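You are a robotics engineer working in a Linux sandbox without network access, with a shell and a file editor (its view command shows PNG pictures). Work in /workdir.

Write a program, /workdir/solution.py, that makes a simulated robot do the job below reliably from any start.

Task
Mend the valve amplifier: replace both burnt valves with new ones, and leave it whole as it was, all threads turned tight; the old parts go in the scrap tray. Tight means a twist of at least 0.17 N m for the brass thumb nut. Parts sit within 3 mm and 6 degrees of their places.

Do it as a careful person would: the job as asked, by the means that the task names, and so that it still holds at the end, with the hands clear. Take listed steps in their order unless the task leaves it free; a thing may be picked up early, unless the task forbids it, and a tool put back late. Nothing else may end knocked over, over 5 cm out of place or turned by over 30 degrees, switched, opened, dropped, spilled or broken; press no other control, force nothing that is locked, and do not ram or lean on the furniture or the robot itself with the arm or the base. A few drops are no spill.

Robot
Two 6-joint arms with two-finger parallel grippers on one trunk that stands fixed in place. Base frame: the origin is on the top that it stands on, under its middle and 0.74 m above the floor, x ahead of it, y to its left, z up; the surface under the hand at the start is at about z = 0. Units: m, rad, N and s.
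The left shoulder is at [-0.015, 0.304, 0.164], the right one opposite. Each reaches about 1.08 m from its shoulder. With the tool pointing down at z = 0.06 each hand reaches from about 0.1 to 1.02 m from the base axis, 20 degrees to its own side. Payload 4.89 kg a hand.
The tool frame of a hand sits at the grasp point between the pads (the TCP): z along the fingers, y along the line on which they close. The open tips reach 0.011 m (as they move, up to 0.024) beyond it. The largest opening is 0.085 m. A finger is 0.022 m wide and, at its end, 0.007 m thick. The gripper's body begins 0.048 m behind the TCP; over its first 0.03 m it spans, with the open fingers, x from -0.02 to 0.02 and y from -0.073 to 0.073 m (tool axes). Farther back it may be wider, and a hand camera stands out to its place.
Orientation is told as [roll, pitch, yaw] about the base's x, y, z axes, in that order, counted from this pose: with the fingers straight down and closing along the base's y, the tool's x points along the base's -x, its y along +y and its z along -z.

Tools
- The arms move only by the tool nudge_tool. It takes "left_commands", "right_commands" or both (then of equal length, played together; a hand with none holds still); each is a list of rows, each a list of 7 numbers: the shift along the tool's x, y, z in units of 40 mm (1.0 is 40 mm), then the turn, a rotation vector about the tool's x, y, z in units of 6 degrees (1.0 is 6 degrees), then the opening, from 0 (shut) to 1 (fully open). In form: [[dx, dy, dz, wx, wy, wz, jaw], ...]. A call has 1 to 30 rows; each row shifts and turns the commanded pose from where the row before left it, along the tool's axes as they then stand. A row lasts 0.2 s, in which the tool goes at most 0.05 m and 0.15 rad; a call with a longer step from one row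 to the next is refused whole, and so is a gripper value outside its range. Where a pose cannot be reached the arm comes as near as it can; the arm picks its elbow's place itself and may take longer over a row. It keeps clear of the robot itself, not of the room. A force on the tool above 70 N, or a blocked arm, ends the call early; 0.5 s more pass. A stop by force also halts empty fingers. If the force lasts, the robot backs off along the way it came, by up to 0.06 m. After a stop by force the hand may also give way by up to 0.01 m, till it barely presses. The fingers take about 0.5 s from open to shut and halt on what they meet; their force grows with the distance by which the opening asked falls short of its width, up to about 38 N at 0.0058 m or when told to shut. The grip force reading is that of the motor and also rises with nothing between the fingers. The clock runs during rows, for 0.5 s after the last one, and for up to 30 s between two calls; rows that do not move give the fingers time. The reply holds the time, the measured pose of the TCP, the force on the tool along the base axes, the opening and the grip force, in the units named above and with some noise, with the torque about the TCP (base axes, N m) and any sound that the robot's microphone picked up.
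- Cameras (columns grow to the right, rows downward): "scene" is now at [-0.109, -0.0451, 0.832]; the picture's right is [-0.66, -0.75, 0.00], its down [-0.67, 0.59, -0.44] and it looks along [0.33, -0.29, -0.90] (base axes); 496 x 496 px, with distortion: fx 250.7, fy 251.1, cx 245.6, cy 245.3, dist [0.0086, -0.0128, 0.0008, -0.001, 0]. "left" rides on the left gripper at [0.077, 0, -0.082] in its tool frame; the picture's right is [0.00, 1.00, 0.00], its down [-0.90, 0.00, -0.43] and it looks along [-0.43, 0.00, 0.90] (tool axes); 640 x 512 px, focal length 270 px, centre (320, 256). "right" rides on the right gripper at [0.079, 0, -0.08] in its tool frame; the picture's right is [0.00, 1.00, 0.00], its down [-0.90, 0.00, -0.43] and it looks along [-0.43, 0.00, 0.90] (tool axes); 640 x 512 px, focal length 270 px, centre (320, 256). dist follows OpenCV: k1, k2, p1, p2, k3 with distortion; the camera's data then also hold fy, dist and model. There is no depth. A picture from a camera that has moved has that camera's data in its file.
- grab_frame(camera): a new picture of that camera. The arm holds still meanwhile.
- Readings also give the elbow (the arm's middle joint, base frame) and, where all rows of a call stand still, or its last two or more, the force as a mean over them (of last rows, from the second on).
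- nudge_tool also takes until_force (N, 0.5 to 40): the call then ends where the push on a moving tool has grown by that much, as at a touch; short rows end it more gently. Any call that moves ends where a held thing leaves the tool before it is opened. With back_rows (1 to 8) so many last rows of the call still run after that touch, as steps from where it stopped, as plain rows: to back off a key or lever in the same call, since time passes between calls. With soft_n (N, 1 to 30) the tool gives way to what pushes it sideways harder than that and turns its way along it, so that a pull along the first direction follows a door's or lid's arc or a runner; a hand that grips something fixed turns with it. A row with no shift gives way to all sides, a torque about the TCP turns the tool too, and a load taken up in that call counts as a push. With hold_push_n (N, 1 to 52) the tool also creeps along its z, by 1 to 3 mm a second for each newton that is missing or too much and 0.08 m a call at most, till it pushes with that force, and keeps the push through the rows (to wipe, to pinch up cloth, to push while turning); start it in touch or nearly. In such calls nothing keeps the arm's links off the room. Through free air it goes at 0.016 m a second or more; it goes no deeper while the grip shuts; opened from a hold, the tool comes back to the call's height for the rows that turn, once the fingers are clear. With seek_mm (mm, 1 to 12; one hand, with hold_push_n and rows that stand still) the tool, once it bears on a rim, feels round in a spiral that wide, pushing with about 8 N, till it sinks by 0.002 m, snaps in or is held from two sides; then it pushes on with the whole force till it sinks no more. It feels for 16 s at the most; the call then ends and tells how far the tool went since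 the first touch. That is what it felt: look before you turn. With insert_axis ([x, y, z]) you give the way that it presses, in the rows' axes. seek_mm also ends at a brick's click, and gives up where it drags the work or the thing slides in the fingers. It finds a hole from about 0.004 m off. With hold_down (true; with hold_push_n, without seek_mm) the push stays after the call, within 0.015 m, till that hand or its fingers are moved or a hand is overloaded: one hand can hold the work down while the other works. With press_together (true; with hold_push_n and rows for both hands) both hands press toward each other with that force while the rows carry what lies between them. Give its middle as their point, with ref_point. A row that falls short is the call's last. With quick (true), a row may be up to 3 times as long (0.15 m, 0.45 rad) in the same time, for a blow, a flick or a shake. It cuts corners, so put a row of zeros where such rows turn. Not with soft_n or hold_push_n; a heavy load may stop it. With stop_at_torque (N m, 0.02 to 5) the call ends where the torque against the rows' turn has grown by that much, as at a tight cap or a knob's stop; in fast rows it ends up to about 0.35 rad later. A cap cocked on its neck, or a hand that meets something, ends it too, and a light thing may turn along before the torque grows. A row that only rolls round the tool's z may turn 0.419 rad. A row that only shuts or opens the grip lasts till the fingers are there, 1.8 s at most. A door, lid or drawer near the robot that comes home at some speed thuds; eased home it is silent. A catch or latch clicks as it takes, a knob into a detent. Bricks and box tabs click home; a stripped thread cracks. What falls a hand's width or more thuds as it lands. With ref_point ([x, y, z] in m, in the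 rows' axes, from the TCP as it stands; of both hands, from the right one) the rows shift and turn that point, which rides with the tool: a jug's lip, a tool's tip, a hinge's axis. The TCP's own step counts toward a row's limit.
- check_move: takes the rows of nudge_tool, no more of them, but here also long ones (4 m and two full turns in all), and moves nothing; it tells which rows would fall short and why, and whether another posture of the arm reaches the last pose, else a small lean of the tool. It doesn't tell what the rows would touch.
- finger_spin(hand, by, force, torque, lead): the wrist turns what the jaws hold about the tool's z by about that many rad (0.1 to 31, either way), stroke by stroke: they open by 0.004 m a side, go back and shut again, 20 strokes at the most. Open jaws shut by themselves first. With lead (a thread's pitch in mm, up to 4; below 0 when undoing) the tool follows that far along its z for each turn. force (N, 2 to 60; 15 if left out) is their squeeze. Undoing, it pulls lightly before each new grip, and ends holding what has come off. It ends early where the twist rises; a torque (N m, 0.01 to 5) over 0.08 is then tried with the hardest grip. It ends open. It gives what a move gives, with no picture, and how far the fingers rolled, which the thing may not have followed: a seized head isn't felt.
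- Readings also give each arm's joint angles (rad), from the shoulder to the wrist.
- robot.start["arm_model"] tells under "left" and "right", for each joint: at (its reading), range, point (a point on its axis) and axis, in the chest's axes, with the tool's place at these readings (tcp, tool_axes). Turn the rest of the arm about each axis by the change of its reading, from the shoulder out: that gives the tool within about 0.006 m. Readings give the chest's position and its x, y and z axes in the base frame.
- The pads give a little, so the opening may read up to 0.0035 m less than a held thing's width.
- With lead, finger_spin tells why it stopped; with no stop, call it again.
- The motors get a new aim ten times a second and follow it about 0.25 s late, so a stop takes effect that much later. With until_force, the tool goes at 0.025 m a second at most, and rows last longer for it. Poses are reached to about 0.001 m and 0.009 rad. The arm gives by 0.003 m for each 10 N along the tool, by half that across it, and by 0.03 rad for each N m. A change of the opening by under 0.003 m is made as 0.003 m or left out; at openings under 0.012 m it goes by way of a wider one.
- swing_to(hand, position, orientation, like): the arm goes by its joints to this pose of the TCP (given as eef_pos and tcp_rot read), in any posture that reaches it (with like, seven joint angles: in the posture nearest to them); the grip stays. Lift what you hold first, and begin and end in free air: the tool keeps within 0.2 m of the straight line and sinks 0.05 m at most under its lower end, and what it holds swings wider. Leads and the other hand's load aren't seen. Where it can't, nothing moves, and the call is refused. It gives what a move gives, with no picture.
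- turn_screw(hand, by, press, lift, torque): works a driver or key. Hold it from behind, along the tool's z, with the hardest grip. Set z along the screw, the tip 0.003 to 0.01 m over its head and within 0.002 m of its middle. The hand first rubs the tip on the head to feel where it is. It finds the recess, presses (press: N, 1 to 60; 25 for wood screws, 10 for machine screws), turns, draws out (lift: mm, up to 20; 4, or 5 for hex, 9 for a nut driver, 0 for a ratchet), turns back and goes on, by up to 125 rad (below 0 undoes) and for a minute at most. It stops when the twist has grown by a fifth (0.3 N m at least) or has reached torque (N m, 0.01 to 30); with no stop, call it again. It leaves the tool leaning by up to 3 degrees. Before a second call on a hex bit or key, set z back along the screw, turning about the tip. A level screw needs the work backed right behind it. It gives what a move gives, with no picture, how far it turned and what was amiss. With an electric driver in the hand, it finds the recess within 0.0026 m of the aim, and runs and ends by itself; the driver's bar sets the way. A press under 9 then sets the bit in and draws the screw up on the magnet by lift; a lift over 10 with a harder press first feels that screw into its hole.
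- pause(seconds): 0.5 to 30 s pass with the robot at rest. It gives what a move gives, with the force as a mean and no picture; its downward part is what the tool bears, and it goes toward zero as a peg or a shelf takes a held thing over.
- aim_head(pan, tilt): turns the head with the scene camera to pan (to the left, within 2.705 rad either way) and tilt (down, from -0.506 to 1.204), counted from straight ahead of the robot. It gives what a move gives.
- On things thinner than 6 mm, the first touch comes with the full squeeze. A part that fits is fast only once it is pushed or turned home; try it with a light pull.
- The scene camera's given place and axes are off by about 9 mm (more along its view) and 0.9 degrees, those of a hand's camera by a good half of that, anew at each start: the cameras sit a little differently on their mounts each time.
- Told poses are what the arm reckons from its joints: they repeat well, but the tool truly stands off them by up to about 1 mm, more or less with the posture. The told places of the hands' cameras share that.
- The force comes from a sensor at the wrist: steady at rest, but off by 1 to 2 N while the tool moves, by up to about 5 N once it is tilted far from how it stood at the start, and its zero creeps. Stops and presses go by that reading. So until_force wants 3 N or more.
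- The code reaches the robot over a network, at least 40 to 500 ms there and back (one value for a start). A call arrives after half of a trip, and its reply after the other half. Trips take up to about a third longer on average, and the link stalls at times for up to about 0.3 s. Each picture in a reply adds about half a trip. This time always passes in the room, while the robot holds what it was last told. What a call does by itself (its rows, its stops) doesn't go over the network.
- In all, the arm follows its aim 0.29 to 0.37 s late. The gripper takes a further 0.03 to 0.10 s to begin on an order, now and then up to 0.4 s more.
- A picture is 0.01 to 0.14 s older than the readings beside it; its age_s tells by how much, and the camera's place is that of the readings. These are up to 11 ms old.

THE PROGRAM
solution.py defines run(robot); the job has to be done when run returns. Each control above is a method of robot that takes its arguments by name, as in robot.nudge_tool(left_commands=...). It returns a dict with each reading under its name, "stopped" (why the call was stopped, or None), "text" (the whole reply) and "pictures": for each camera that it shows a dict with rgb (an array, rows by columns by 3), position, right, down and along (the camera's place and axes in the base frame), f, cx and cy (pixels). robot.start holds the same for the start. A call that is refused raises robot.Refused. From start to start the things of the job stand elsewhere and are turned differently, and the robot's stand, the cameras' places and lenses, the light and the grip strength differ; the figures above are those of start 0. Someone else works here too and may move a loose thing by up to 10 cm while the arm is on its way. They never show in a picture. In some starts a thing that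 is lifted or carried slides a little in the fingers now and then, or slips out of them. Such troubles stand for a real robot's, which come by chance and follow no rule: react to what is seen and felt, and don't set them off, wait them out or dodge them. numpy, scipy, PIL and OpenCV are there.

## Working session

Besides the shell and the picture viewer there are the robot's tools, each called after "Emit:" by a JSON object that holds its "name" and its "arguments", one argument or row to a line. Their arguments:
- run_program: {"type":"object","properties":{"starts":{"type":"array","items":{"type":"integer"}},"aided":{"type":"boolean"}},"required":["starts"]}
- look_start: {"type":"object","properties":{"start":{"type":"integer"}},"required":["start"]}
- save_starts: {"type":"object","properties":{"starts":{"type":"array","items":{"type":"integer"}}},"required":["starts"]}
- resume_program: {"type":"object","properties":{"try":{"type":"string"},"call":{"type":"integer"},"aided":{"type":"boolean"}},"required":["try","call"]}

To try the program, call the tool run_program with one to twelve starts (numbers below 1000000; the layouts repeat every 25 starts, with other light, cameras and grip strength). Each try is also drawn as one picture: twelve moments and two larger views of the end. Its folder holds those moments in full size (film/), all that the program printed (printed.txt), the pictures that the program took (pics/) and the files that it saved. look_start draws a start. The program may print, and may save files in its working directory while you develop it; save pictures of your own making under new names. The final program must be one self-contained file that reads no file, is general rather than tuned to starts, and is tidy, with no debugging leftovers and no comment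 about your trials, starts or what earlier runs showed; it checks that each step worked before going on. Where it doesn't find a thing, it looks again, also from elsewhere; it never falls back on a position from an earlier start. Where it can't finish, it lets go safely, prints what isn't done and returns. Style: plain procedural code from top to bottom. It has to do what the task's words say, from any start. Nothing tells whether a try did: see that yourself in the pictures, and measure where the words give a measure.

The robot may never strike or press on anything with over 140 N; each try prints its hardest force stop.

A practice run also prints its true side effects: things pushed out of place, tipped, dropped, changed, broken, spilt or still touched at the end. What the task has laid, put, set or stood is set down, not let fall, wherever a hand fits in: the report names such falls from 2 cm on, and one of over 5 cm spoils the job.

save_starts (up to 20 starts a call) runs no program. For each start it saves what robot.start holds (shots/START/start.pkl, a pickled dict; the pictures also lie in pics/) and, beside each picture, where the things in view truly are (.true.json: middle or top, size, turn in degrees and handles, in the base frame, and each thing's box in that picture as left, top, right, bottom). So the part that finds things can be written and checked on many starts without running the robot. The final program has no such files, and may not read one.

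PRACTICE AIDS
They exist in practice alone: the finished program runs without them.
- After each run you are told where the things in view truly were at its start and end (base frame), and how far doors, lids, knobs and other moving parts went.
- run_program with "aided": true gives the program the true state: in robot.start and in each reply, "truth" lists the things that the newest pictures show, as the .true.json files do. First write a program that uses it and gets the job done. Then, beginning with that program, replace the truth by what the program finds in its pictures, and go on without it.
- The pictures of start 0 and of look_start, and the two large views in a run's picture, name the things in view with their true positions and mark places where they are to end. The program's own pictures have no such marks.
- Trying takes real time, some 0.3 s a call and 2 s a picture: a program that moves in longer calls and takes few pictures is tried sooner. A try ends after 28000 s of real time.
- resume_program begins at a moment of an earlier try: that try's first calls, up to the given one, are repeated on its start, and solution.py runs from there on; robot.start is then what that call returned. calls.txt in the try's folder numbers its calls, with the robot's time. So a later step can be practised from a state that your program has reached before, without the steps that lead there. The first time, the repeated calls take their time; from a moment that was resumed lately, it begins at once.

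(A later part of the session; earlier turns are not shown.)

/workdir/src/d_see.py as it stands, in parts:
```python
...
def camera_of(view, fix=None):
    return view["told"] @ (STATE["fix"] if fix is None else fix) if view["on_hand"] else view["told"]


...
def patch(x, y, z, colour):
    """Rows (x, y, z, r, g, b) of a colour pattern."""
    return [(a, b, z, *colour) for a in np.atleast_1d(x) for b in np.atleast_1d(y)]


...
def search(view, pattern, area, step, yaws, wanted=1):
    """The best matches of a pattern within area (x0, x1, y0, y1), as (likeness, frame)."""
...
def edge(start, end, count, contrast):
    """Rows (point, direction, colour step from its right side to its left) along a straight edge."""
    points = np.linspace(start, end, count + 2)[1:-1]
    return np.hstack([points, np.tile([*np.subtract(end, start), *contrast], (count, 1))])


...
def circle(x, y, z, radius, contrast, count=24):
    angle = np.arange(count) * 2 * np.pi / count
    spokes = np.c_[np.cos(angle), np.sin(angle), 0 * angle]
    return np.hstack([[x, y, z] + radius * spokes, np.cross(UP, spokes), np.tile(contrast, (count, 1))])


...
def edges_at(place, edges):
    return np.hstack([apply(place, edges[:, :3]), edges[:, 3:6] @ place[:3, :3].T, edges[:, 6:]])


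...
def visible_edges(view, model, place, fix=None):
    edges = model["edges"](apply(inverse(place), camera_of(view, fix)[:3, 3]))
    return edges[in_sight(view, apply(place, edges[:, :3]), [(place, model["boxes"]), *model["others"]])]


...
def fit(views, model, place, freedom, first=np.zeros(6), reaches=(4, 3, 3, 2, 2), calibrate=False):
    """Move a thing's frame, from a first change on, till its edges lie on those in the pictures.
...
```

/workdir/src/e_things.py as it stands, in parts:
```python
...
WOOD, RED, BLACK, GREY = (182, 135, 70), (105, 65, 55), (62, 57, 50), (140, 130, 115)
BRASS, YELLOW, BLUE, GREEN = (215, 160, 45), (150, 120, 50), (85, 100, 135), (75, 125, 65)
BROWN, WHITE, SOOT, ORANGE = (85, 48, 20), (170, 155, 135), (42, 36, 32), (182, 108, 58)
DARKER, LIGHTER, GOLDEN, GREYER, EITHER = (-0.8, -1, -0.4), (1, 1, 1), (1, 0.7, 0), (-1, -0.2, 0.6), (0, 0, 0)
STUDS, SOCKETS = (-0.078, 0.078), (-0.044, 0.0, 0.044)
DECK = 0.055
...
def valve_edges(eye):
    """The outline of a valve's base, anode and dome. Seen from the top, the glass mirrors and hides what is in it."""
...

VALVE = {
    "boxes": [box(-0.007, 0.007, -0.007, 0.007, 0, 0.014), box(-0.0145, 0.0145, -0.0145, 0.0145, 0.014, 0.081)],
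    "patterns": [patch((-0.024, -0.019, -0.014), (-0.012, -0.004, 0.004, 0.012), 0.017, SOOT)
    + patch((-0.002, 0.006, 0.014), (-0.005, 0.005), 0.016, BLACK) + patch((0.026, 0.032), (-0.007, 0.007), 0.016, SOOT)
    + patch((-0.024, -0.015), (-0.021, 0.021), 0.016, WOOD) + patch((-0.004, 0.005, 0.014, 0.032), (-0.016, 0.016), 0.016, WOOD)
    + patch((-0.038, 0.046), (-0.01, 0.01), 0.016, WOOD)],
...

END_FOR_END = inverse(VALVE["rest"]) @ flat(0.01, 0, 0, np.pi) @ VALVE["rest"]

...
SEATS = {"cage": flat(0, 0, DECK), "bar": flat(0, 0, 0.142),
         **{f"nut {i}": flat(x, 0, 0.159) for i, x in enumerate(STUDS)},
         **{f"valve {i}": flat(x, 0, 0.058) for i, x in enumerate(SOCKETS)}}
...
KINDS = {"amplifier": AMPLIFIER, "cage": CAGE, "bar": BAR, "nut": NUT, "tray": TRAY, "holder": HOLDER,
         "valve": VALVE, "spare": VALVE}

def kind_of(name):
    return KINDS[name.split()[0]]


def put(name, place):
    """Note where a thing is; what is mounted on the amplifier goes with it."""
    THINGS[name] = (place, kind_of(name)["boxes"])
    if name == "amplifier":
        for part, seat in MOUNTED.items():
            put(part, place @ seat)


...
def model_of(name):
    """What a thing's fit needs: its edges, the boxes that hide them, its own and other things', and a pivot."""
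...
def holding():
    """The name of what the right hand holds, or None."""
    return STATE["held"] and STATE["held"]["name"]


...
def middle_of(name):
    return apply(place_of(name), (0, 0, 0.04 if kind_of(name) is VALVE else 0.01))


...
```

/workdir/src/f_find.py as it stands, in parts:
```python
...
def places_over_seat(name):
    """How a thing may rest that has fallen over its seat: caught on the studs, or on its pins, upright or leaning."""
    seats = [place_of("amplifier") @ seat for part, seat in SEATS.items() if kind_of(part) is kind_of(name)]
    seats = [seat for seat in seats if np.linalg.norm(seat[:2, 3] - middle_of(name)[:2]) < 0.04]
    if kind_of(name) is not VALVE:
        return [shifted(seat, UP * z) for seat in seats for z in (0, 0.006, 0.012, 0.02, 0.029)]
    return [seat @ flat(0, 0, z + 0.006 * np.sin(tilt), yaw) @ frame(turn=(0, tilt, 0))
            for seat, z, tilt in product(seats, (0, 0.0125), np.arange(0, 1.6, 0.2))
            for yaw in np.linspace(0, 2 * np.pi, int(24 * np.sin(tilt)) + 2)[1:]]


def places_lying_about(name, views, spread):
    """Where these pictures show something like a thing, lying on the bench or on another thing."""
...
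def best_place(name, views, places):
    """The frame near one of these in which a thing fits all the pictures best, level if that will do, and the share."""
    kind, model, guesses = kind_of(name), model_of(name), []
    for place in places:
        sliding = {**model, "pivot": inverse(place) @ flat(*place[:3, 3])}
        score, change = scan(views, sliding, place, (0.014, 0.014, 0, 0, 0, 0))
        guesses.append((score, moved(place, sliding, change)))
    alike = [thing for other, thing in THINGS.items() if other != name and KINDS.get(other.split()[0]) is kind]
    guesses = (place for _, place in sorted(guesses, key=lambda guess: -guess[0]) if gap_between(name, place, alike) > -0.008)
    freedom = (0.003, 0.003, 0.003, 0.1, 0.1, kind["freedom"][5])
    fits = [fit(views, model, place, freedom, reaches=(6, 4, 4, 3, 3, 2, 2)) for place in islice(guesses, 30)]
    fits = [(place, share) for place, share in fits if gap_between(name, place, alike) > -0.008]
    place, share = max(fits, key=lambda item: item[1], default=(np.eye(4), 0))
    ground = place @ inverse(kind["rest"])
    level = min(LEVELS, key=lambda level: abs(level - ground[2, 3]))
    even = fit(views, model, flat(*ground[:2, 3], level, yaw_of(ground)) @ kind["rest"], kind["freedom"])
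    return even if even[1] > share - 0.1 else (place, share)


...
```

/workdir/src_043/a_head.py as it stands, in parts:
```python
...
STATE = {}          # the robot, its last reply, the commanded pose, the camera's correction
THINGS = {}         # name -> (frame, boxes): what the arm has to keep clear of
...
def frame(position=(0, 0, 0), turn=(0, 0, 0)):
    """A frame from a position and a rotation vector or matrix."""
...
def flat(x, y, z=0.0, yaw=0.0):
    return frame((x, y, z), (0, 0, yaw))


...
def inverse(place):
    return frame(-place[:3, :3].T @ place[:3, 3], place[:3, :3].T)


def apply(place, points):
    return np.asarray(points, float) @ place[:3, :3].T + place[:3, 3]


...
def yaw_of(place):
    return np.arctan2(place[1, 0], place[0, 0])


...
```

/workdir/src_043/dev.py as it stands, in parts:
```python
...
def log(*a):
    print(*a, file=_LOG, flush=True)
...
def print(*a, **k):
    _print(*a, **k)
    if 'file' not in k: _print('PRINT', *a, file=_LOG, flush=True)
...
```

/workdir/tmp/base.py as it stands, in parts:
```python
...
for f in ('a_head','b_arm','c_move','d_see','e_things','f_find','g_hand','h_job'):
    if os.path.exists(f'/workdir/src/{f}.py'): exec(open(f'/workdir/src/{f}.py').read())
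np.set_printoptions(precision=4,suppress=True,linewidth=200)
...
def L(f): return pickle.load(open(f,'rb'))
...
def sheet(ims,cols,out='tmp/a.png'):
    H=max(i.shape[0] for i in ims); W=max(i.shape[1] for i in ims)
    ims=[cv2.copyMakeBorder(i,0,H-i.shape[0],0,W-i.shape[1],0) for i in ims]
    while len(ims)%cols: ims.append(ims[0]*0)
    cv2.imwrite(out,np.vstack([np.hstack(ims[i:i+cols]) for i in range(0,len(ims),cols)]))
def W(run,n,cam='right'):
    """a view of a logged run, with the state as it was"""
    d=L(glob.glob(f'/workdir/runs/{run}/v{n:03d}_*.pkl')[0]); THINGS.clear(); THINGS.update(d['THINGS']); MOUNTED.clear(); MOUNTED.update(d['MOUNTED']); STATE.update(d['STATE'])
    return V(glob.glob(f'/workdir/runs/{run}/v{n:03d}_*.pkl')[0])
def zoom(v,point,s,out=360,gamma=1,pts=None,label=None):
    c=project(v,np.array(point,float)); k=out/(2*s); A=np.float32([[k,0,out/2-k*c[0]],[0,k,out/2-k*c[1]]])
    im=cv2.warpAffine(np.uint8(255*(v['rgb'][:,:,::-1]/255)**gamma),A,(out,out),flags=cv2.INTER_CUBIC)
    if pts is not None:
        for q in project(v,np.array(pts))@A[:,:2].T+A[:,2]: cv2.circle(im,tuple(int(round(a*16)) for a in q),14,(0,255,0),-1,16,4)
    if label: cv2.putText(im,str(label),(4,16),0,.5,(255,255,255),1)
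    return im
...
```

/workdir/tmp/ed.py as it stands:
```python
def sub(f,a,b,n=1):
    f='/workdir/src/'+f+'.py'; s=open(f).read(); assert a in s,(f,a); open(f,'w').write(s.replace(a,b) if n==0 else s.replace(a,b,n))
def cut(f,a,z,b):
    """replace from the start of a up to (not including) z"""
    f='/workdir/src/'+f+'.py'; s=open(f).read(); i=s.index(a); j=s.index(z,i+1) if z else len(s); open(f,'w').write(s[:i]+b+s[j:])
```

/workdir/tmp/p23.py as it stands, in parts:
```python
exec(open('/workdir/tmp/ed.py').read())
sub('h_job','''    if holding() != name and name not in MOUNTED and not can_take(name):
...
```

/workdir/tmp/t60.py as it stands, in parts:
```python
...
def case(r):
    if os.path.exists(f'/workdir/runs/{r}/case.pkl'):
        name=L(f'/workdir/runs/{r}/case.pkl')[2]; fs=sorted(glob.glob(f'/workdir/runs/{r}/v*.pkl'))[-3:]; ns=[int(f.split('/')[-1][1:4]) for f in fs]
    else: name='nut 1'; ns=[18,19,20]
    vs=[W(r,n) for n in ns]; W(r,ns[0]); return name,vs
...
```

View /workdir/tmp/a.png

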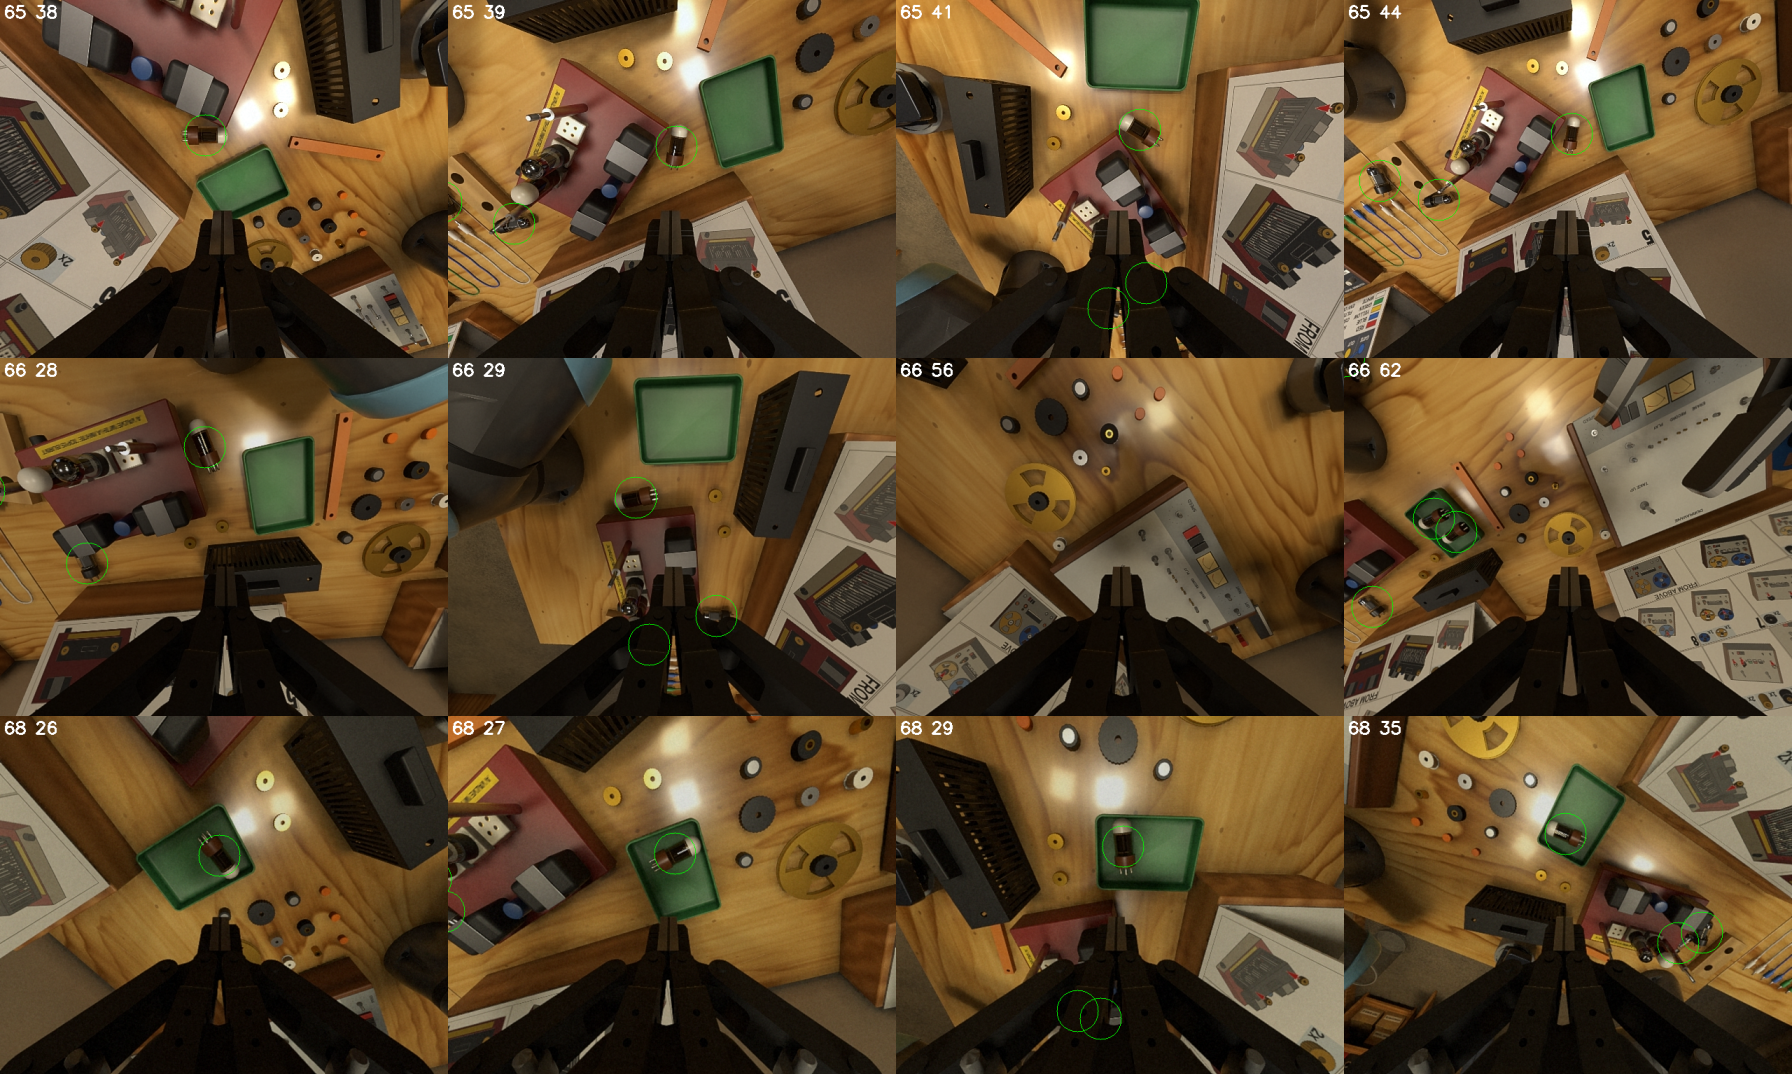

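```bash
cd /workdir && python3 - <<'E'
import glob,re,collections
import numpy as np
for f in sorted(glob.glob('runs/0[2-4][0-9]*/log.txt')):
    T=open(f).read()
    if 'INJECT' in T or 'snap' not in T: continue
    z=[re.search(r'p=\[[^,]*,[^,]*, ([\d.]+)\]',l)[1] for l in T.split('\n') if "'snap'" in l and 'p=[' in l]
    held=[]
    for l in T.split('\n'):
        m=re.search(r'fit (\S*measure_held) share ([\d.]+).*moved mm \[([^\]]*)\]',l)
        if m:
            d=np.array(m[3].split(),float)
            if np.linalg.norm(d)>3.5 : held.append((m[1].split('/')[0][:6]+'/'+m[1].split('/')[-2][:6],float(m[2]),d.round().astype(int).tolist()))
    print(f[5:16],z,'SLIP' if 'left the tool' in T else '',held[:5])
E
```

```text
024_start1/ ['0.1283'] SLIP []
024_start6/ ['0.1283', '0.1283']  []
024_start8/ ['0.1274', '0.1284']  [('plug_i/hand_o', 0.64, [2, 0, -3])]
024_start9/ ['0.1294', '0.1293']  [('undo_n/set_as', 0.82, [2, 0, 3]), ('plug_i/hand_o', 0.75, [-4, 1, -2]), ('plug_i/hand_o', 0.65, [1, 0, -4])]
027_start25 ['0.1282', '0.1305']  []
027_start26 ['0.1253', '0.129']  [('plug_i/set_as', 0.58, [0, -1, -6])]
027_start34 ['0.1301', '0.1281']  []
027_start36 ['0.1289']  []
027_start38 ['0.1286', '0.1286']  [('plug_i/set_as', 0.81, [-4, 0, -1])]
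027_start45 ['0.1295', '0.1293']  [('plug_i/set_as', 0.78, [-2, -1, 4])]
028_start25 ['0.1312', '0.1286']  []
028_start32 ['0.1279', '0.1278'] SLIP []
028_start34 ['0.128', '0.1276']  [('undo_n/set_as', 0.31, [-6, 0, -3]), ('plug_i/hand_o', 0.63, [2, 0, -4])]
028_start36 ['0.1288', '0.1289']  []
028_start42 ['0.1273', '0.1289']  []
029_start27 ['0.1294', '0.128'] SLIP [('set_as/set_as', 0.96, [0, 0, -6]), ('plug_i/line_u', 0.85, [5, 1, -1]), ('plug_i/line_u', 0.88, [3, 1, 0]), ('tighte/line_u', 1.0, [1, -1, -5])]
029_start28 ['0.1296', '0.1318']  [('plug_i/line_u', 0.82, [1, 0, -4])]
029_start29 ['0.1285', '0.1297'] SLIP [('plug_i/set_as', 0.76, [6, 0, -4]), ('plug_i/line_u', 0.81, [1, 1, -3])]
029_start38 ['0.1296', '0.1293']  [('undo_n/set_as', 0.29, [-5, 0, -2]), ('plug_i/set_as', 0.68, [-1, 0, -4])]
047_start55 ['0.1284', '0.1257']  []
047_start60 ['0.1292', '0.133'] SLIP [('plug_i/set_do', 0.57, [12, 0, -6]), ('plug_i/line_u', 0.84, [0, 1, -4])]
047_start62 ['0.1287', '0.1286'] SLIP [('set_as/set_do', 0.99, [0, 0, -5]), ('plug_i/hand_o', 0.53, [5, 0, -1]), ('tighte/set_do', 0.36, [-8, 0, -2])]
047_start64 ['0.1295', '0.1293'] SLIP [('plug_i/hand_o', 0.55, [3, 0, -5]), ('plug_i/hand_o', 0.62, [9, -1, -2]), ('tighte/set_do', 0.61, [-3, 0, -5])]
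```

```bash
cd /workdir && cat > tmp/t66.py <<'E'
exec(open('/workdir/tmp/base.py').read())
ims=[]
for run,ns in (('048_start65',(38,39,41)),('048_start66',(28,29,44,45,34)),('048_start68',(26,27,29)),('047_start55',(31,)),('047_start60',(28,)),('047_start62',(33,)),('047_start64',(33,)),('045_start29',(4,5,6))):
    for n in ns:
        try: v=W(run,n)
        except Exception: continue
        T=[t for t in v['truth'] if t['name']=='burnt valve' and t['tilt']>60]
        if not T: continue
        t=T[-1]; d=np.linalg.norm(camera_of(v)[:3,3]-t['centre'])
        ims.append(zoom(v,t['centre'],.062*270/d,250,label=f'{run[-2:]} {n} {d:.2f}'))
sheet(ims,6); print(t)
E
python3 tmp/t66.py
```

```text
{'name': 'burnt valve', 'centre': [0.126, -0.119, 0.015], 'size': [0.032, 0.032, 0.082], 'yaw': -15.0, 'tilt': 93, 'foot_top_z': [-0.009, 0.039]}
```

View /workdir/tmp/a.png

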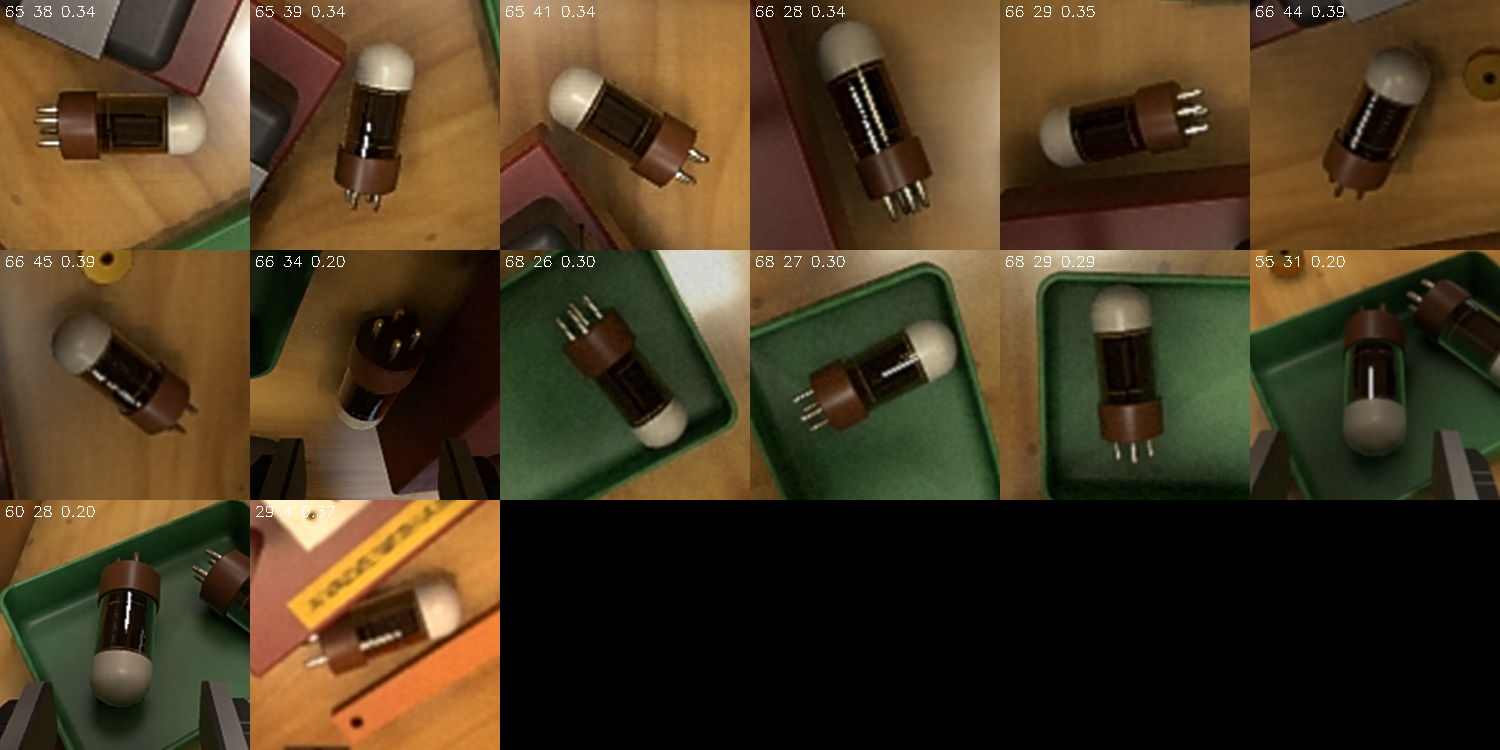

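```bash
cd /workdir && cp -r src src_048 && grep -n "is VALVE\|is not VALVE\|VALVE\[.edges\|valve_edges" src/*.py | cut -c1-170; cat tmp/t60.py; for s in 65 66 68; do grep "find_fallen.*best_place share" runs/048_start$s/log.txt | awk '{print $4,$6}' | sort -rn | head -4 | tr '\n' ';'; echo; done
```

```text
src/e_things.py:102:def valve_edges(eye):
src/e_things.py:130:    "edges": valve_edges, "step": 0.007, "period": 2 * np.pi, "least": 0.5, "share": 0.5, "width": 0.0285, "grip": 0.07}
src/e_things.py:178:    return {"edges": kind["edges"], "boxes": [] if kind is VALVE else boxes, "others": others,
src/e_things.py:179:            "pivot": frame((0, 0, 0.045 if kind is VALVE else 0))}
src/e_things.py:205:    return apply(place_of(name), (0, 0, 0.04 if kind_of(name) is VALVE else 0.01))
src/f_find.py:61:    if kind_of(name) is VALVE:
src/f_find.py:90:    if kind_of(name) is not VALVE:
src/f_find.py:103:    return places + [place @ END_FOR_END for place in places if kind is VALVE]
src/g_hand.py:52:    turns = np.arange(6) * np.pi / 6 if kind is NUT or kind is VALVE else [0]
src/g_hand.py:53:    turns = (-FLATS, FLATS) if kind is VALVE and seated else turns
src/g_hand.py:56:    leans = (0,) if seated or kind is VALVE else (0, 0.3, -0.3, 0.55, -0.55, 0.75, -0.75)
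src/g_hand.py:65:    return (lying_grips() if kind_of(name) is VALVE and upright < 0.9 else []) + (standing_grips(name) if upright > 0.5 else [])
src/g_hand.py:137:    if kind_of(name) is VALVE and grip["handy"] and abs(grip["held"][2, 2]) < 0.95 and width > VALVE["width"] + 0.0012:
src/g_hand.py:232:    again = handy_valve_grips() if kind_of(name) is VALVE else [standing_grip(name, turn) for turn in (0, np.pi)]
src/h_job.py:454:        if holding() and kind_of(holding()) is VALVE:
exec(open('/workdir/tmp/base.py').read())
def case(r):
    if os.path.exists(f'/workdir/runs/{r}/case.pkl'):
        name=L(f'/workdir/runs/{r}/case.pkl')[2]; fs=sorted(glob.glob(f'/workdir/runs/{r}/v*.pkl'))[-3:]; ns=[int(f.split('/')[-1][1:4]) for f in fs]
    else: name='nut 1'; ns=[18,19,20]
    vs=[W(r,n) for n in ns]; W(r,ns[0]); return name,vs
if __name__=='__main__':
  for r in sys.argv[1:]:
    name,vs=case(r); t0=time.time(); p0=place_of(name)
    word={'spare':'valve'}.get(name.split()[0],name.split()[0])
    T=[t for v in vs for t in v['truth'] if t['name'].endswith(word) and 'centre' in t]
    t=min(T,key=lambda t:np.linalg.norm((np.array(t['centre'])-p0[:3,3])[:2])+(abs(t['centre'][2]-.099)<.001 and t['tilt']<2))
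    p,sh=best_place(name,vs,places_over_seat(name)+places_lying_about(name,vs,.13))
    c=apply(p,(0,0,{'valve':.0405,'nut':.0065,'bar':.006,'cage':.062}[word])); print(r,name,t['centre'],t['tilt'],'->',round(sh,2),((c-t['centre'])*1e3).round(1),round(np.degrees(np.arccos(p[2,2]))),'gap',round(gap_between(name,p,model_of(name)['others']),3),round(time.time()-t0),'s')
0.63 110;0.59 254;0.59 160;0.55 158;
0.65 252;0.65 252;0.64 252;0.64 250;
0.72 178;0.63 252;0.63 252;0.62 252;
```

```bash
cd /workdir && cat > tmp/p24.py <<'E'
exec(open('/workdir/tmp/ed.py').read())
import re
cut('e_things','def valve_edges','VALVE = {','''def valve_edges(eye, burnt=False):
    """The outline of a valve's base, anode and dome. Seen from the top, the glass mirrors and hides what is in it."""
    out = np.hypot(*eye[:2])
    slant = np.arctan2(out, eye[2] - 0.0685)
    base, anode, top = (EITHER, DARKER, WHITER) if burnt else (GREYER, GREYER, GREYER)
    rim = circle(0, 0, 0.0145, 0.0161, base, 48)
    near = rim[:, 0] > 0.016 ** 2 / out
    edges = [rim[near] if eye[2] > 0.014 else rim[~near] * [1, 1, 1, -1, -1, -1, 1, 1, 1]]
    radius = 0.0141 if burnt or slant < 0.85 else 0.0125
    dome = circle(0, 0, 0.0015, radius, top if burnt else EITHER, 40) if radius > 0.014 else circle(0, 0, 0.001, radius, top, 32)
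    dome = edges_at(frame((0, 0, 0.0685), (0, slant, 0)), dome)
    edges.append(dome[dome[:, 2] > 0.068])
    if out > 0.04 and (burnt or slant < 0.85):
        bands = np.vstack([circle(0, 0, 0.031, 0.016, anode if burnt else EITHER, 40),
                           circle(0, 0, 0.062, 0.0142, LIGHTER if burnt else EITHER, 48)])
        edges.append(bands[bands[:, 0] > 0.008])
    for radius, low, high, count, contrast in [(0.0159, 0.014, 0.031, 9, base), (0.0102, 0.039, 0.06, 9, anode),
                                               (radius, 0.062, 0.069, 4, top)]:
        if out > 0.04 and (slant > 0.85 or radius > 0.015):
            x, y = radius ** 2 / out, radius * np.sqrt(1 - (radius / out) ** 2)
            edges += [edge((x, y, low), (x, y, high), count, contrast), edge((x, -y, high), (x, -y, low), count, contrast)]
    return edges_at(flat(0, 0, 0, np.arctan2(eye[1], eye[0])), np.vstack(edges))


''')
sub('e_things','''END_FOR_END = ''','''BURNT_PATTERN = (patch((-0.023, -0.015), (-0.009, 0, 0.009), 0.017, RUST) + patch((0.027, 0.033), (-0.006, 0, 0.006), 0.016, WHITE)
                 + patch((-0.002, 0.006, 0.014), (-0.006, 0.006), 0.016, SOOT))
BURNT_VALVE = {
    **VALVE, "edges": lambda eye: valve_edges(eye, True),
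    "patterns": [BURNT_PATTERN + patch((-0.019, 0.005, 0.03), (-0.021, 0.021), 0.016, around) for around in (WOOD, GREEN, RED)]}

END_FOR_END = ''')
sub('e_things','''"valve": VALVE, "spare": VALVE}''','''"valve": BURNT_VALVE, "spare": VALVE}''')
sub('e_things','''def put(name, place):''','''def is_valve(name):
    return name.startswith(("valve", "spare"))


def put(name, place):''')
sub('e_things','''BROWN, WHITE, SOOT, ORANGE = (85, 48, 20), (170, 155, 135), (42, 36, 32), (182, 108, 58)
DARKER, LIGHTER, GOLDEN, GREYER, EITHER = (-0.8, -1, -0.4), (1, 1, 1), (1, 0.7, 0), (-1, -0.2, 0.6), (0, 0, 0)
''','''BROWN, WHITE, SOOT, ORANGE, RUST = (85, 48, 20), (170, 155, 135), (42, 36, 32), (182, 108, 58), (115, 60, 35)
DARKER, LIGHTER, GOLDEN, EITHER = (-0.8, -1, -0.4), (1, 1, 1), (1, 0.7, 0), (0, 0, 0)
GREYER, WHITER = (-1, -0.2, 0.6), (-0.2, 0.2, 1)
''')
for f in ('e_things','f_find','g_hand','h_job'):
    p=f'/workdir/src/{f}.py'; s=open(p).read()
    s=s.replace('kind_of(name) is not VALVE','not is_valve(name)').replace('kind_of(name) is VALVE','is_valve(name)').replace('kind_of(holding()) is VALVE','is_valve(holding())').replace('kind is VALVE','is_valve(name)')
    open(p,'w').write(s)
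sub('f_find','''for part, seat in SEATS.items() if kind_of(part) is kind_of(name)]''','''for part, seat in SEATS.items() if is_alike(part, name)]''')
sub('f_find','''if other != name and KINDS.get(other.split()[0]) is kind]''','''if other != name and is_alike(other, name)]''')
sub('e_things','''def put(name, place):''','''def is_alike(name, other):
    return name.split()[0] == other.split()[0] or is_valve(name) and is_valve(other)


def put(name, place):''')
E
python3 tmp/p24.py; cat > tmp/t67.py <<'E'
# all recorded searches for fallen valves, triple by triple
exec(open('/workdir/tmp/base.py').read())
import re
def episodes(pattern):
    for f in sorted(glob.glob(f'/workdir/runs/{pattern}/log.txt')):
        r=f.split('/')[-2]
        if os.path.exists(f'/workdir/runs/{r}/case.pkl'):
            yield r,L(f'/workdir/runs/{r}/case.pkl')[2],[int(g.split('/')[-1][1:4]) for g in sorted(glob.glob(f'/workdir/runs/{r}/v*.pkl'))[-3:]]; continue
        for part in open(f).read().split('== RECOVER')[1:]:
            ns=[int(m) for m in re.findall(r'find_fallen\S* PICTURE v(\d+)',part)]
            if len(ns)>=3:
                W(r,ns[0]); yield r,STATE['fallen'],ns
OFF={'valve':.0405,'nut':.0065,'bar':.006,'cage':.062}
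def truth_of(r,name,ns):
    word={'spare':'valve'}.get(name.split()[0],name.split()[0]); T=[]
    for n in ns:
        v=W(r,n)
        T+=[t for t in v['truth'] if t['name'].endswith(word) and 'centre' in t and (word!='valve' or t['name'].startswith('burnt')==name.startswith('valve'))]
    known=[apply(p,(0,0,OFF[word])) for o,(p,_) in THINGS.items() if o!=name and is_alike(o,name)]
    T=[t for t in T if all(np.linalg.norm(k-t['centre'])>.012 for k in known)]
    return word,min(T,key=lambda t:np.linalg.norm(middle_of(name)[:2]-t['centre'][:2]),default=None)
if __name__=='__main__':
  for k,(r,name,ns) in enumerate(e for p in sys.argv[3:] for e in episodes(p)):
    if k%int(sys.argv[2])!=int(sys.argv[1]): continue
    word,t=truth_of(r,name,ns)
    for i in range(0,min(len(ns)-2,9),3):
        vs=[W(r,n) for n in ns[i:i+3]]; t0=time.time()
        places=places_over_seat(name)+places_lying_about(name,vs,(.13,.16,.3)[min(i//3,2)])
        p,sh=best_place(name,vs,places); c=apply(p,(0,0,OFF[word])); dt=time.time()-t0
        sh2=best_place(name,vs,[q for q in places if t is None or np.linalg.norm(apply(q,(0,0,OFF[word]))-t['centre'])>.05])[1]
        print(r,name,ns[i],t and (t['centre'][2],t['tilt']),'share %.2f false %.2f'%(sh,sh2),t and ((c-t['centre'])*1e3).round(),round(np.degrees(np.arccos(min(1,p[2,2])))),round(dt),'s',flush=True)
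E
(OMP_NUM_THREADS=1 python3 tmp/t67.py 0 2 '03[5-9]*29' '04[0-8]*' > tmp/o1.txt 2>&1 &  OMP_NUM_THREADS=1 python3 tmp/t67.py 1 2 '03[5-9]*29' '04[0-8]*' > tmp/o2.txt 2>&1; wait); sort tmp/o1.txt tmp/o2.txt
```

```text
035_start29 valve 0 2 (0.111, 0) share 0.80 false 0.40 [-1.  0. -1.] 0 17 s
036_start29 valve 0 2 (0.11, 2) share 0.79 false 0.47 [-1. -1.  0.] 2 17 s
037_start29 valve 0 2 (0.111, 18) share 0.83 false 0.47 [-1.  0.  0.] 18 19 s
038_start29 valve 0 2 (0.111, 12) share 0.83 false 0.48 [-1. -0.  1.] 12 19 s
039_start29 spare 0 1 (0.111, 1) share 0.77 false 0.41 [-1. -0.  0.] 1 11 s
040_start29 spare 0 1 (0.099, 53) share 0.78 false 0.43 [-3. -1.  0.] 46 11 s
041_start29 bar 1 (0.006, 0) share 0.95 false 0.44 [-1. -0.  0.] 0 6 s
042_start29 cage 1 (0.062, 0) share 0.33 false 0.33 [-183. -167.   63.] 4 4 s
043_start30 nut 1 1 (0.102, 180) share 0.95 false 0.45 [ 1.  1. -2.] 6 5 s
044_start30 nut 1 1 (0.102, 180) share 0.94 false 0.45 [ 0.  1. -2.] 6 5 s
044_start30 nut 1 7 (0.007, 0) share 0.97 false 0.47 [-0. -0. -1.] 0 5 s
045_start29 valve 0 2 (0.015, 93) share 0.69 false 0.49 [-0.  0.  4.] 93 19 s
046_start29 spare 0 1 (0.07, 92) share 0.87 false 0.49 [-2.  1.  2.] 84 12 s
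046_start29 spare 0 7 (0.07, 92) share 0.76 false 0.56 [-1. -2.  1.] 84 8 s
047_start60 bar 43 (0.006, 0) share 0.98 false 0.67 [-0. -1.  0.] 0 6 s
047_start62 nut 0 20 (0.007, 180) share 0.99 false 0.76 [ 1.  0. -1.] 0 5 s
047_start62 nut 0 63 (0.007, 0) share 0.98 false 0.75 [ 1.  0. -1.] 0 5 s
047_start64 nut 0 18 (0.007, 0) share 1.00 false 0.53 [-0.  0. -1.] 0 5 s
047_start64 nut 1 58 (0.007, 180) share 1.00 false 0.70 [-1.  1. -1.] 0 5 s
047_start64 nut 1 71 (0.007, 0) share 1.00 false 0.72 [-0.  1. -1.] 0 5 s
048_start65 valve 0 38 (0.015, 93) share 0.65 false 0.37 [ 2. -2.  4.] 93 16 s
048_start65 valve 0 41 (0.015, 93) share 0.70 false 0.50 [ 2. -2.  4.] 93 19 s
048_start65 valve 0 44 (0.015, 93) share 0.74 false 0.67 [ 1. -2.  4.] 93 35 s
048_start66 spare 0 56 (0.015, 92) share 0.60 false 0.60 [482. 192.   1.] 80 11 s
048_start66 spare 0 59 (0.015, 92) share 0.56 false 0.56 [482. 220.   5.] 93 13 s
048_start66 spare 0 62 (0.015, 92) share 0.61 false 0.61 [480. 217.   5.] 93 21 s
048_start66 valve 0 28 (0.015, 93) share 0.71 false 0.39 [1. 1. 5.] 93 16 s
048_start66 valve 0 31 (0.015, 93) share 0.78 false 0.44 [1. 0. 1.] 93 20 s
048_start66 valve 2 44 (0.019, 92) share 0.83 false 0.83 [-1.  2.  1.] 93 17 s
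048_start68 valve 0 26 (0.019, 93) share 0.76 false 0.40 [ 1. -1.  1.] 93 15 s
048_start68 valve 0 29 (0.019, 93) share 0.74 false 0.45 [ 1. -1.  1.] 93 18 s
048_start68 valve 0 32 (0.019, 93) share 0.79 false 0.50 [ 1. -1.  1.] 93 33 s
```

```bash
cd /workdir && grep -v "fit \|matches" runs/042_start29/log.txt | cut -c1-170 | head -8; cat > tmp/t68.py <<'E'
exec(open('/workdir/tmp/t67.py').read().split("if __name__")[0])
r='046_start29'; name='spare 0'
for ns in ([1,2,3],[7,8,9]):
    vs=[W(r,n) for n in ns]; word,t=truth_of(r,name,ns)
    p,sh=best_place(name,vs,places_over_seat(name)+places_lying_about(name,vs,.13)); g=p@inverse(VALVE['rest']); print(t,sh,g[:3,3],p[:3,2])
    model=model_of(name)
    for q in (g,g@flat(0.01,0,0,np.pi)):
        e,s=fit(vs,model,flat(*q[:2,3],DECK,yaw_of(q))@VALVE['rest'],VALVE['freedom']); print(s,apply(e,(0,0,.0405)),e[:3,2])
    if ns[0]==1: ims=[zoom(v,t['centre'],60,300,pts=apply(p,visible_edges(v,model,p)[:,:3]),gamma=.7) for v in vs]
    else: ims+=[zoom(v,t['centre'],60,300,pts=apply(p,visible_edges(v,model,p)[:,:3]),gamma=.7) for v in vs]
sheet(ims,6)
E
python3 tmp/t68.py
```

```text
1 resumed nudge_ 1  t=1154.7 r p=[0.2079, -0.1839, 0.3333] rpy=[-0.005, -0.005, -1.518] F=[0.3, 0.0, 0.2] gap=0.0  
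2 inject/drop/slide nudge_ 1 {'until_force': 5} t=1156.1 r p=[0.2125, -0.1829, 0.333] rpy=[-0.019, -0.037, -1.501] F=[0.0, -0.1, 0.5] gap=0.0  
3 inject/drop nudge_ 3  t=1158.0 r p=[0.2125, -0.1829, 0.333] rpy=[-0.019, -0.037, -1.501] F=[-0.3, 0.0, 0.4] gap=0.014  
4 inject/drop/rise/slide nudge_ 2  t=1159.5 r p=[0.2122, -0.1832, 0.3729] rpy=[-0.018, -0.036, -1.501] F=[0.2, 0.0, -0.1] gap=0.014  
5 inject/drop/set_jaws nudge_ 1  t=1161.1 r p=[0.2122, -0.1832, 0.3727] rpy=[-0.019, -0.037, -1.501] F=[0.3, 0.1, 0.0] gap=0.0  
INJECTED
6 rise/slide nudge_ 2  t=1162.6 r p=[0.2121, -0.1834, 0.4228] rpy=[-0.017, -0.036, -1.501] F=[0.1, 0.2, 0.1] gap=0.0  
8 views_of/travel nudge_ 22  t=1168.6 r p=[0.2231, -0.1662, 0.2605] rpy=[0.003, -0.003, 1.007] F=[0.1, 0.0, 0.7] gap=0.0  
{'name': 'valve', 'centre': [0.254, -0.165, 0.07], 'size': [0.032, 0.032, 0.082], 'yaw': 22.0, 'tilt': 92, 'foot_top_z': [0.05, 0.09]} 0.8700787401574803 [ 0.2529 -0.1671  0.057 ] [ 0.3585 -0.9283  0.0992]
0.7047244094488189 [ 0.2515 -0.164   0.0707] [ 0.3542 -0.9341 -0.0454]
0.3779527559055118 [ 0.2537 -0.1746  0.0704] [-0.3811  0.9234 -0.0454]
{'name': 'valve', 'centre': [0.254, -0.215, 0.07], 'size': [0.032, 0.032, 0.082], 'yaw': -6.0, 'tilt': 92, 'foot_top_z': [0.05, 0.09]} 0.7573221757322176 [ 0.2524 -0.2139  0.0561] [-0.1521  0.983   0.1031]
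0.5959183673469388 [ 0.2524 -0.2153  0.0706] [-0.1574  0.9865 -0.0454]
0.4824561403508772 [ 0.251  -0.2069  0.0704] [ 0.262  -0.964  -0.0451]
```

View /workdir/tmp/a.png

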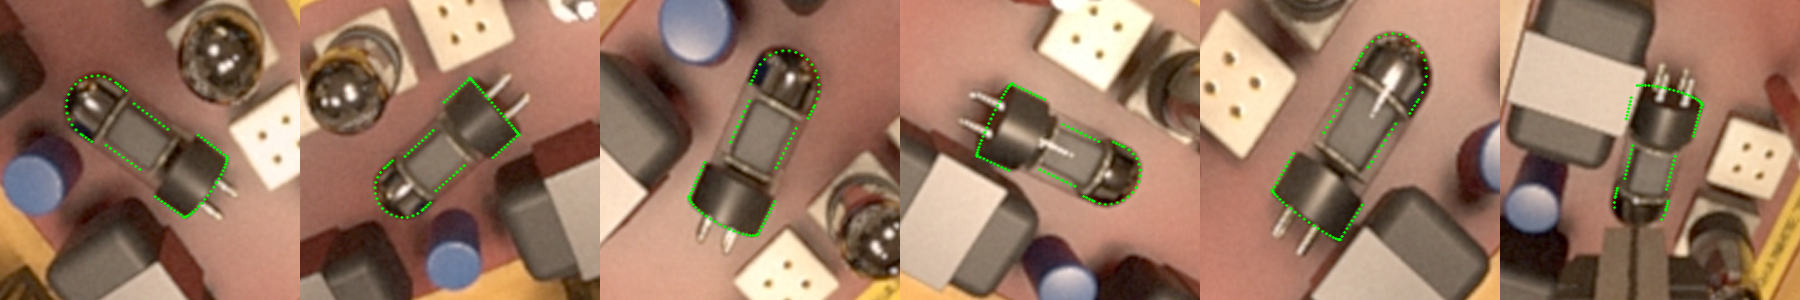

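```bash
cd /workdir && grep -n "reach_in\|take/set_jaws\|PRINT" runs/046_start29/log.txt | sed -e 's/stopped in row \([0-9]*\) (right hand): the force on the tool changed by as much as was asked.*/TOUCH row \1/' | cut -c1-220 | head -20; python3 - <<'E'
exec(open('/workdir/tmp/base.py').read())
for n in (4,5,6):
    v=W('046_start29',n); print([ (t['centre'],t['yaw'],t['tilt']) for t in v['truth'] if t['name']=='valve' and t['tilt']>50 and t['centre'][2]>.05])
E
```

```text
86:PRINT v3 spare 0 true [-17  49  70] tilt 92 err [-2  1  2] tilt 84
94:27 take/close_in/reach_in/slide nudge_ 1  t=966.3 r p=[0.2586, -0.1994, 0.1522] rpy=[-0.164, -0.164, 2.389] F=[0.3, -0.1, 1.3] gap=0.0515  
95:28 take/close_in/reach_in/slide nudge_ 12 {'until_force': 6} t=970.1 r p=[0.2583, -0.1876, 0.0969] rpy=[-0.169, -0.166, 2.398] F=[0.0, -1.9, -0.4] gap=0.0515 TOUCH row 12
96:29 take/set_jaws nudge_ 1  t=972.2 r p=[0.2602, -0.187, 0.1067] rpy=[-0.175, -0.149, 2.398] F=[0.5, -0.6, 2.5] gap=0.0 stopped in row 1 (right hand): the held thing left the tool; the commanded pose is now the measure
97:30 take/set_jaws nudge_ 1  t=973.9 r p=[0.2599, -0.1873, 0.1063] rpy=[-0.175, -0.149, 2.398] F=[0.2, -0.2, 0.8] gap=0.0512  
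99:PRINT take: the jaws did not close on the spare 0
108:37 take/close_in/reach_in/slide nudge_ 1  t=993.4 r p=[0.2588, -0.1996, 0.1522] rpy=[0.166, 0.168, -0.749] F=[0.3, -0.4, 1.2] gap=0.0512  
109:38 take/close_in/reach_in/slide nudge_ 13 {'until_force': 6} t=997.2 r p=[0.2589, -0.1872, 0.0977] rpy=[0.167, 0.159, -0.751] F=[-0.2, -2.3, -0.5] gap=0.0507 TOUCH row 13
110:39 take/set_jaws nudge_ 1  t=999.4 r p=[0.2612, -0.1859, 0.1057] rpy=[0.176, 0.154, -0.749] F=[1.8, -0.4, 19.2] gap=0.0052  
111:40 take/set_jaws nudge_ 1  t=1002.0 r p=[0.2611, -0.1861, 0.1062] rpy=[0.176, 0.15, -0.751] F=[-0.5, -2.4, -0.4] gap=0.0512  
113:PRINT take: the jaws did not close on the spare 0
122:47 take/close_in/reach_in/slide nudge_ 1  t=1021.4 r p=[0.2584, -0.1998, 0.1523] rpy=[-0.16, -0.161, 2.393] F=[0.4, -0.4, 1.1] gap=0.0515  
123:48 take/close_in/reach_in/slide nudge_ 13 {'until_force': 6} t=1025.2 r p=[0.2587, -0.1868, 0.0946] rpy=[-0.168, -0.16, 2.393] F=[2.2, -3.5, 2.4] gap=0.0515  
124:49 take/set_jaws nudge_ 1  t=1027.3 r p=[0.2593, -0.1861, 0.0955] rpy=[-0.169, -0.159, 2.39] F=[2.5, -1.2, 3.3] gap=0.026  
208:PRINT v9 spare 0 true [33 47 70] tilt 92 err [-1 -2  2] tilt 84
217:75 take/close_in/reach_in/slide nudge_ 1  t=1090.9 r p=[0.2283, -0.2148, 0.148] rpy=[0.279, -0.159, -1.094] F=[-1.0, -0.2, 0.7] gap=0.0556  
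218:76 take/close_in/reach_in/slide nudge_ 13 {'until_force': 6} t=1093.9 r p=[0.2396, -0.2142, 0.1136] rpy=[0.283, -0.158, -1.094] F=[-1.1, 0.4, 1.6] gap=0.0559 TOUCH row 10
228:83 take/close_in/reach_in/slide nudge_ 1  t=1113.3 r p=[0.2279, -0.2149, 0.1475] rpy=[-0.286, 0.157, 2.044] F=[-1.3, -0.1, 0.6] gap=0.0556  
229:84 take/close_in/reach_in/slide nudge_ 12 {'until_force': 6} t=1116.1 r p=[0.2397, -0.2147, 0.1137] rpy=[-0.288, 0.157, 2.044] F=[-1.2, 0.2, 1.0] gap=0.0556 TOUCH row 9
231:PRINT take: the hand cannot get at the spare 0
[([0.254, -0.165, 0.07], 22.0, 92)]
[([0.254, -0.165, 0.07], 42.0, 93)]
[([0.253, -0.167, 0.07], 38.0, 93)]
```

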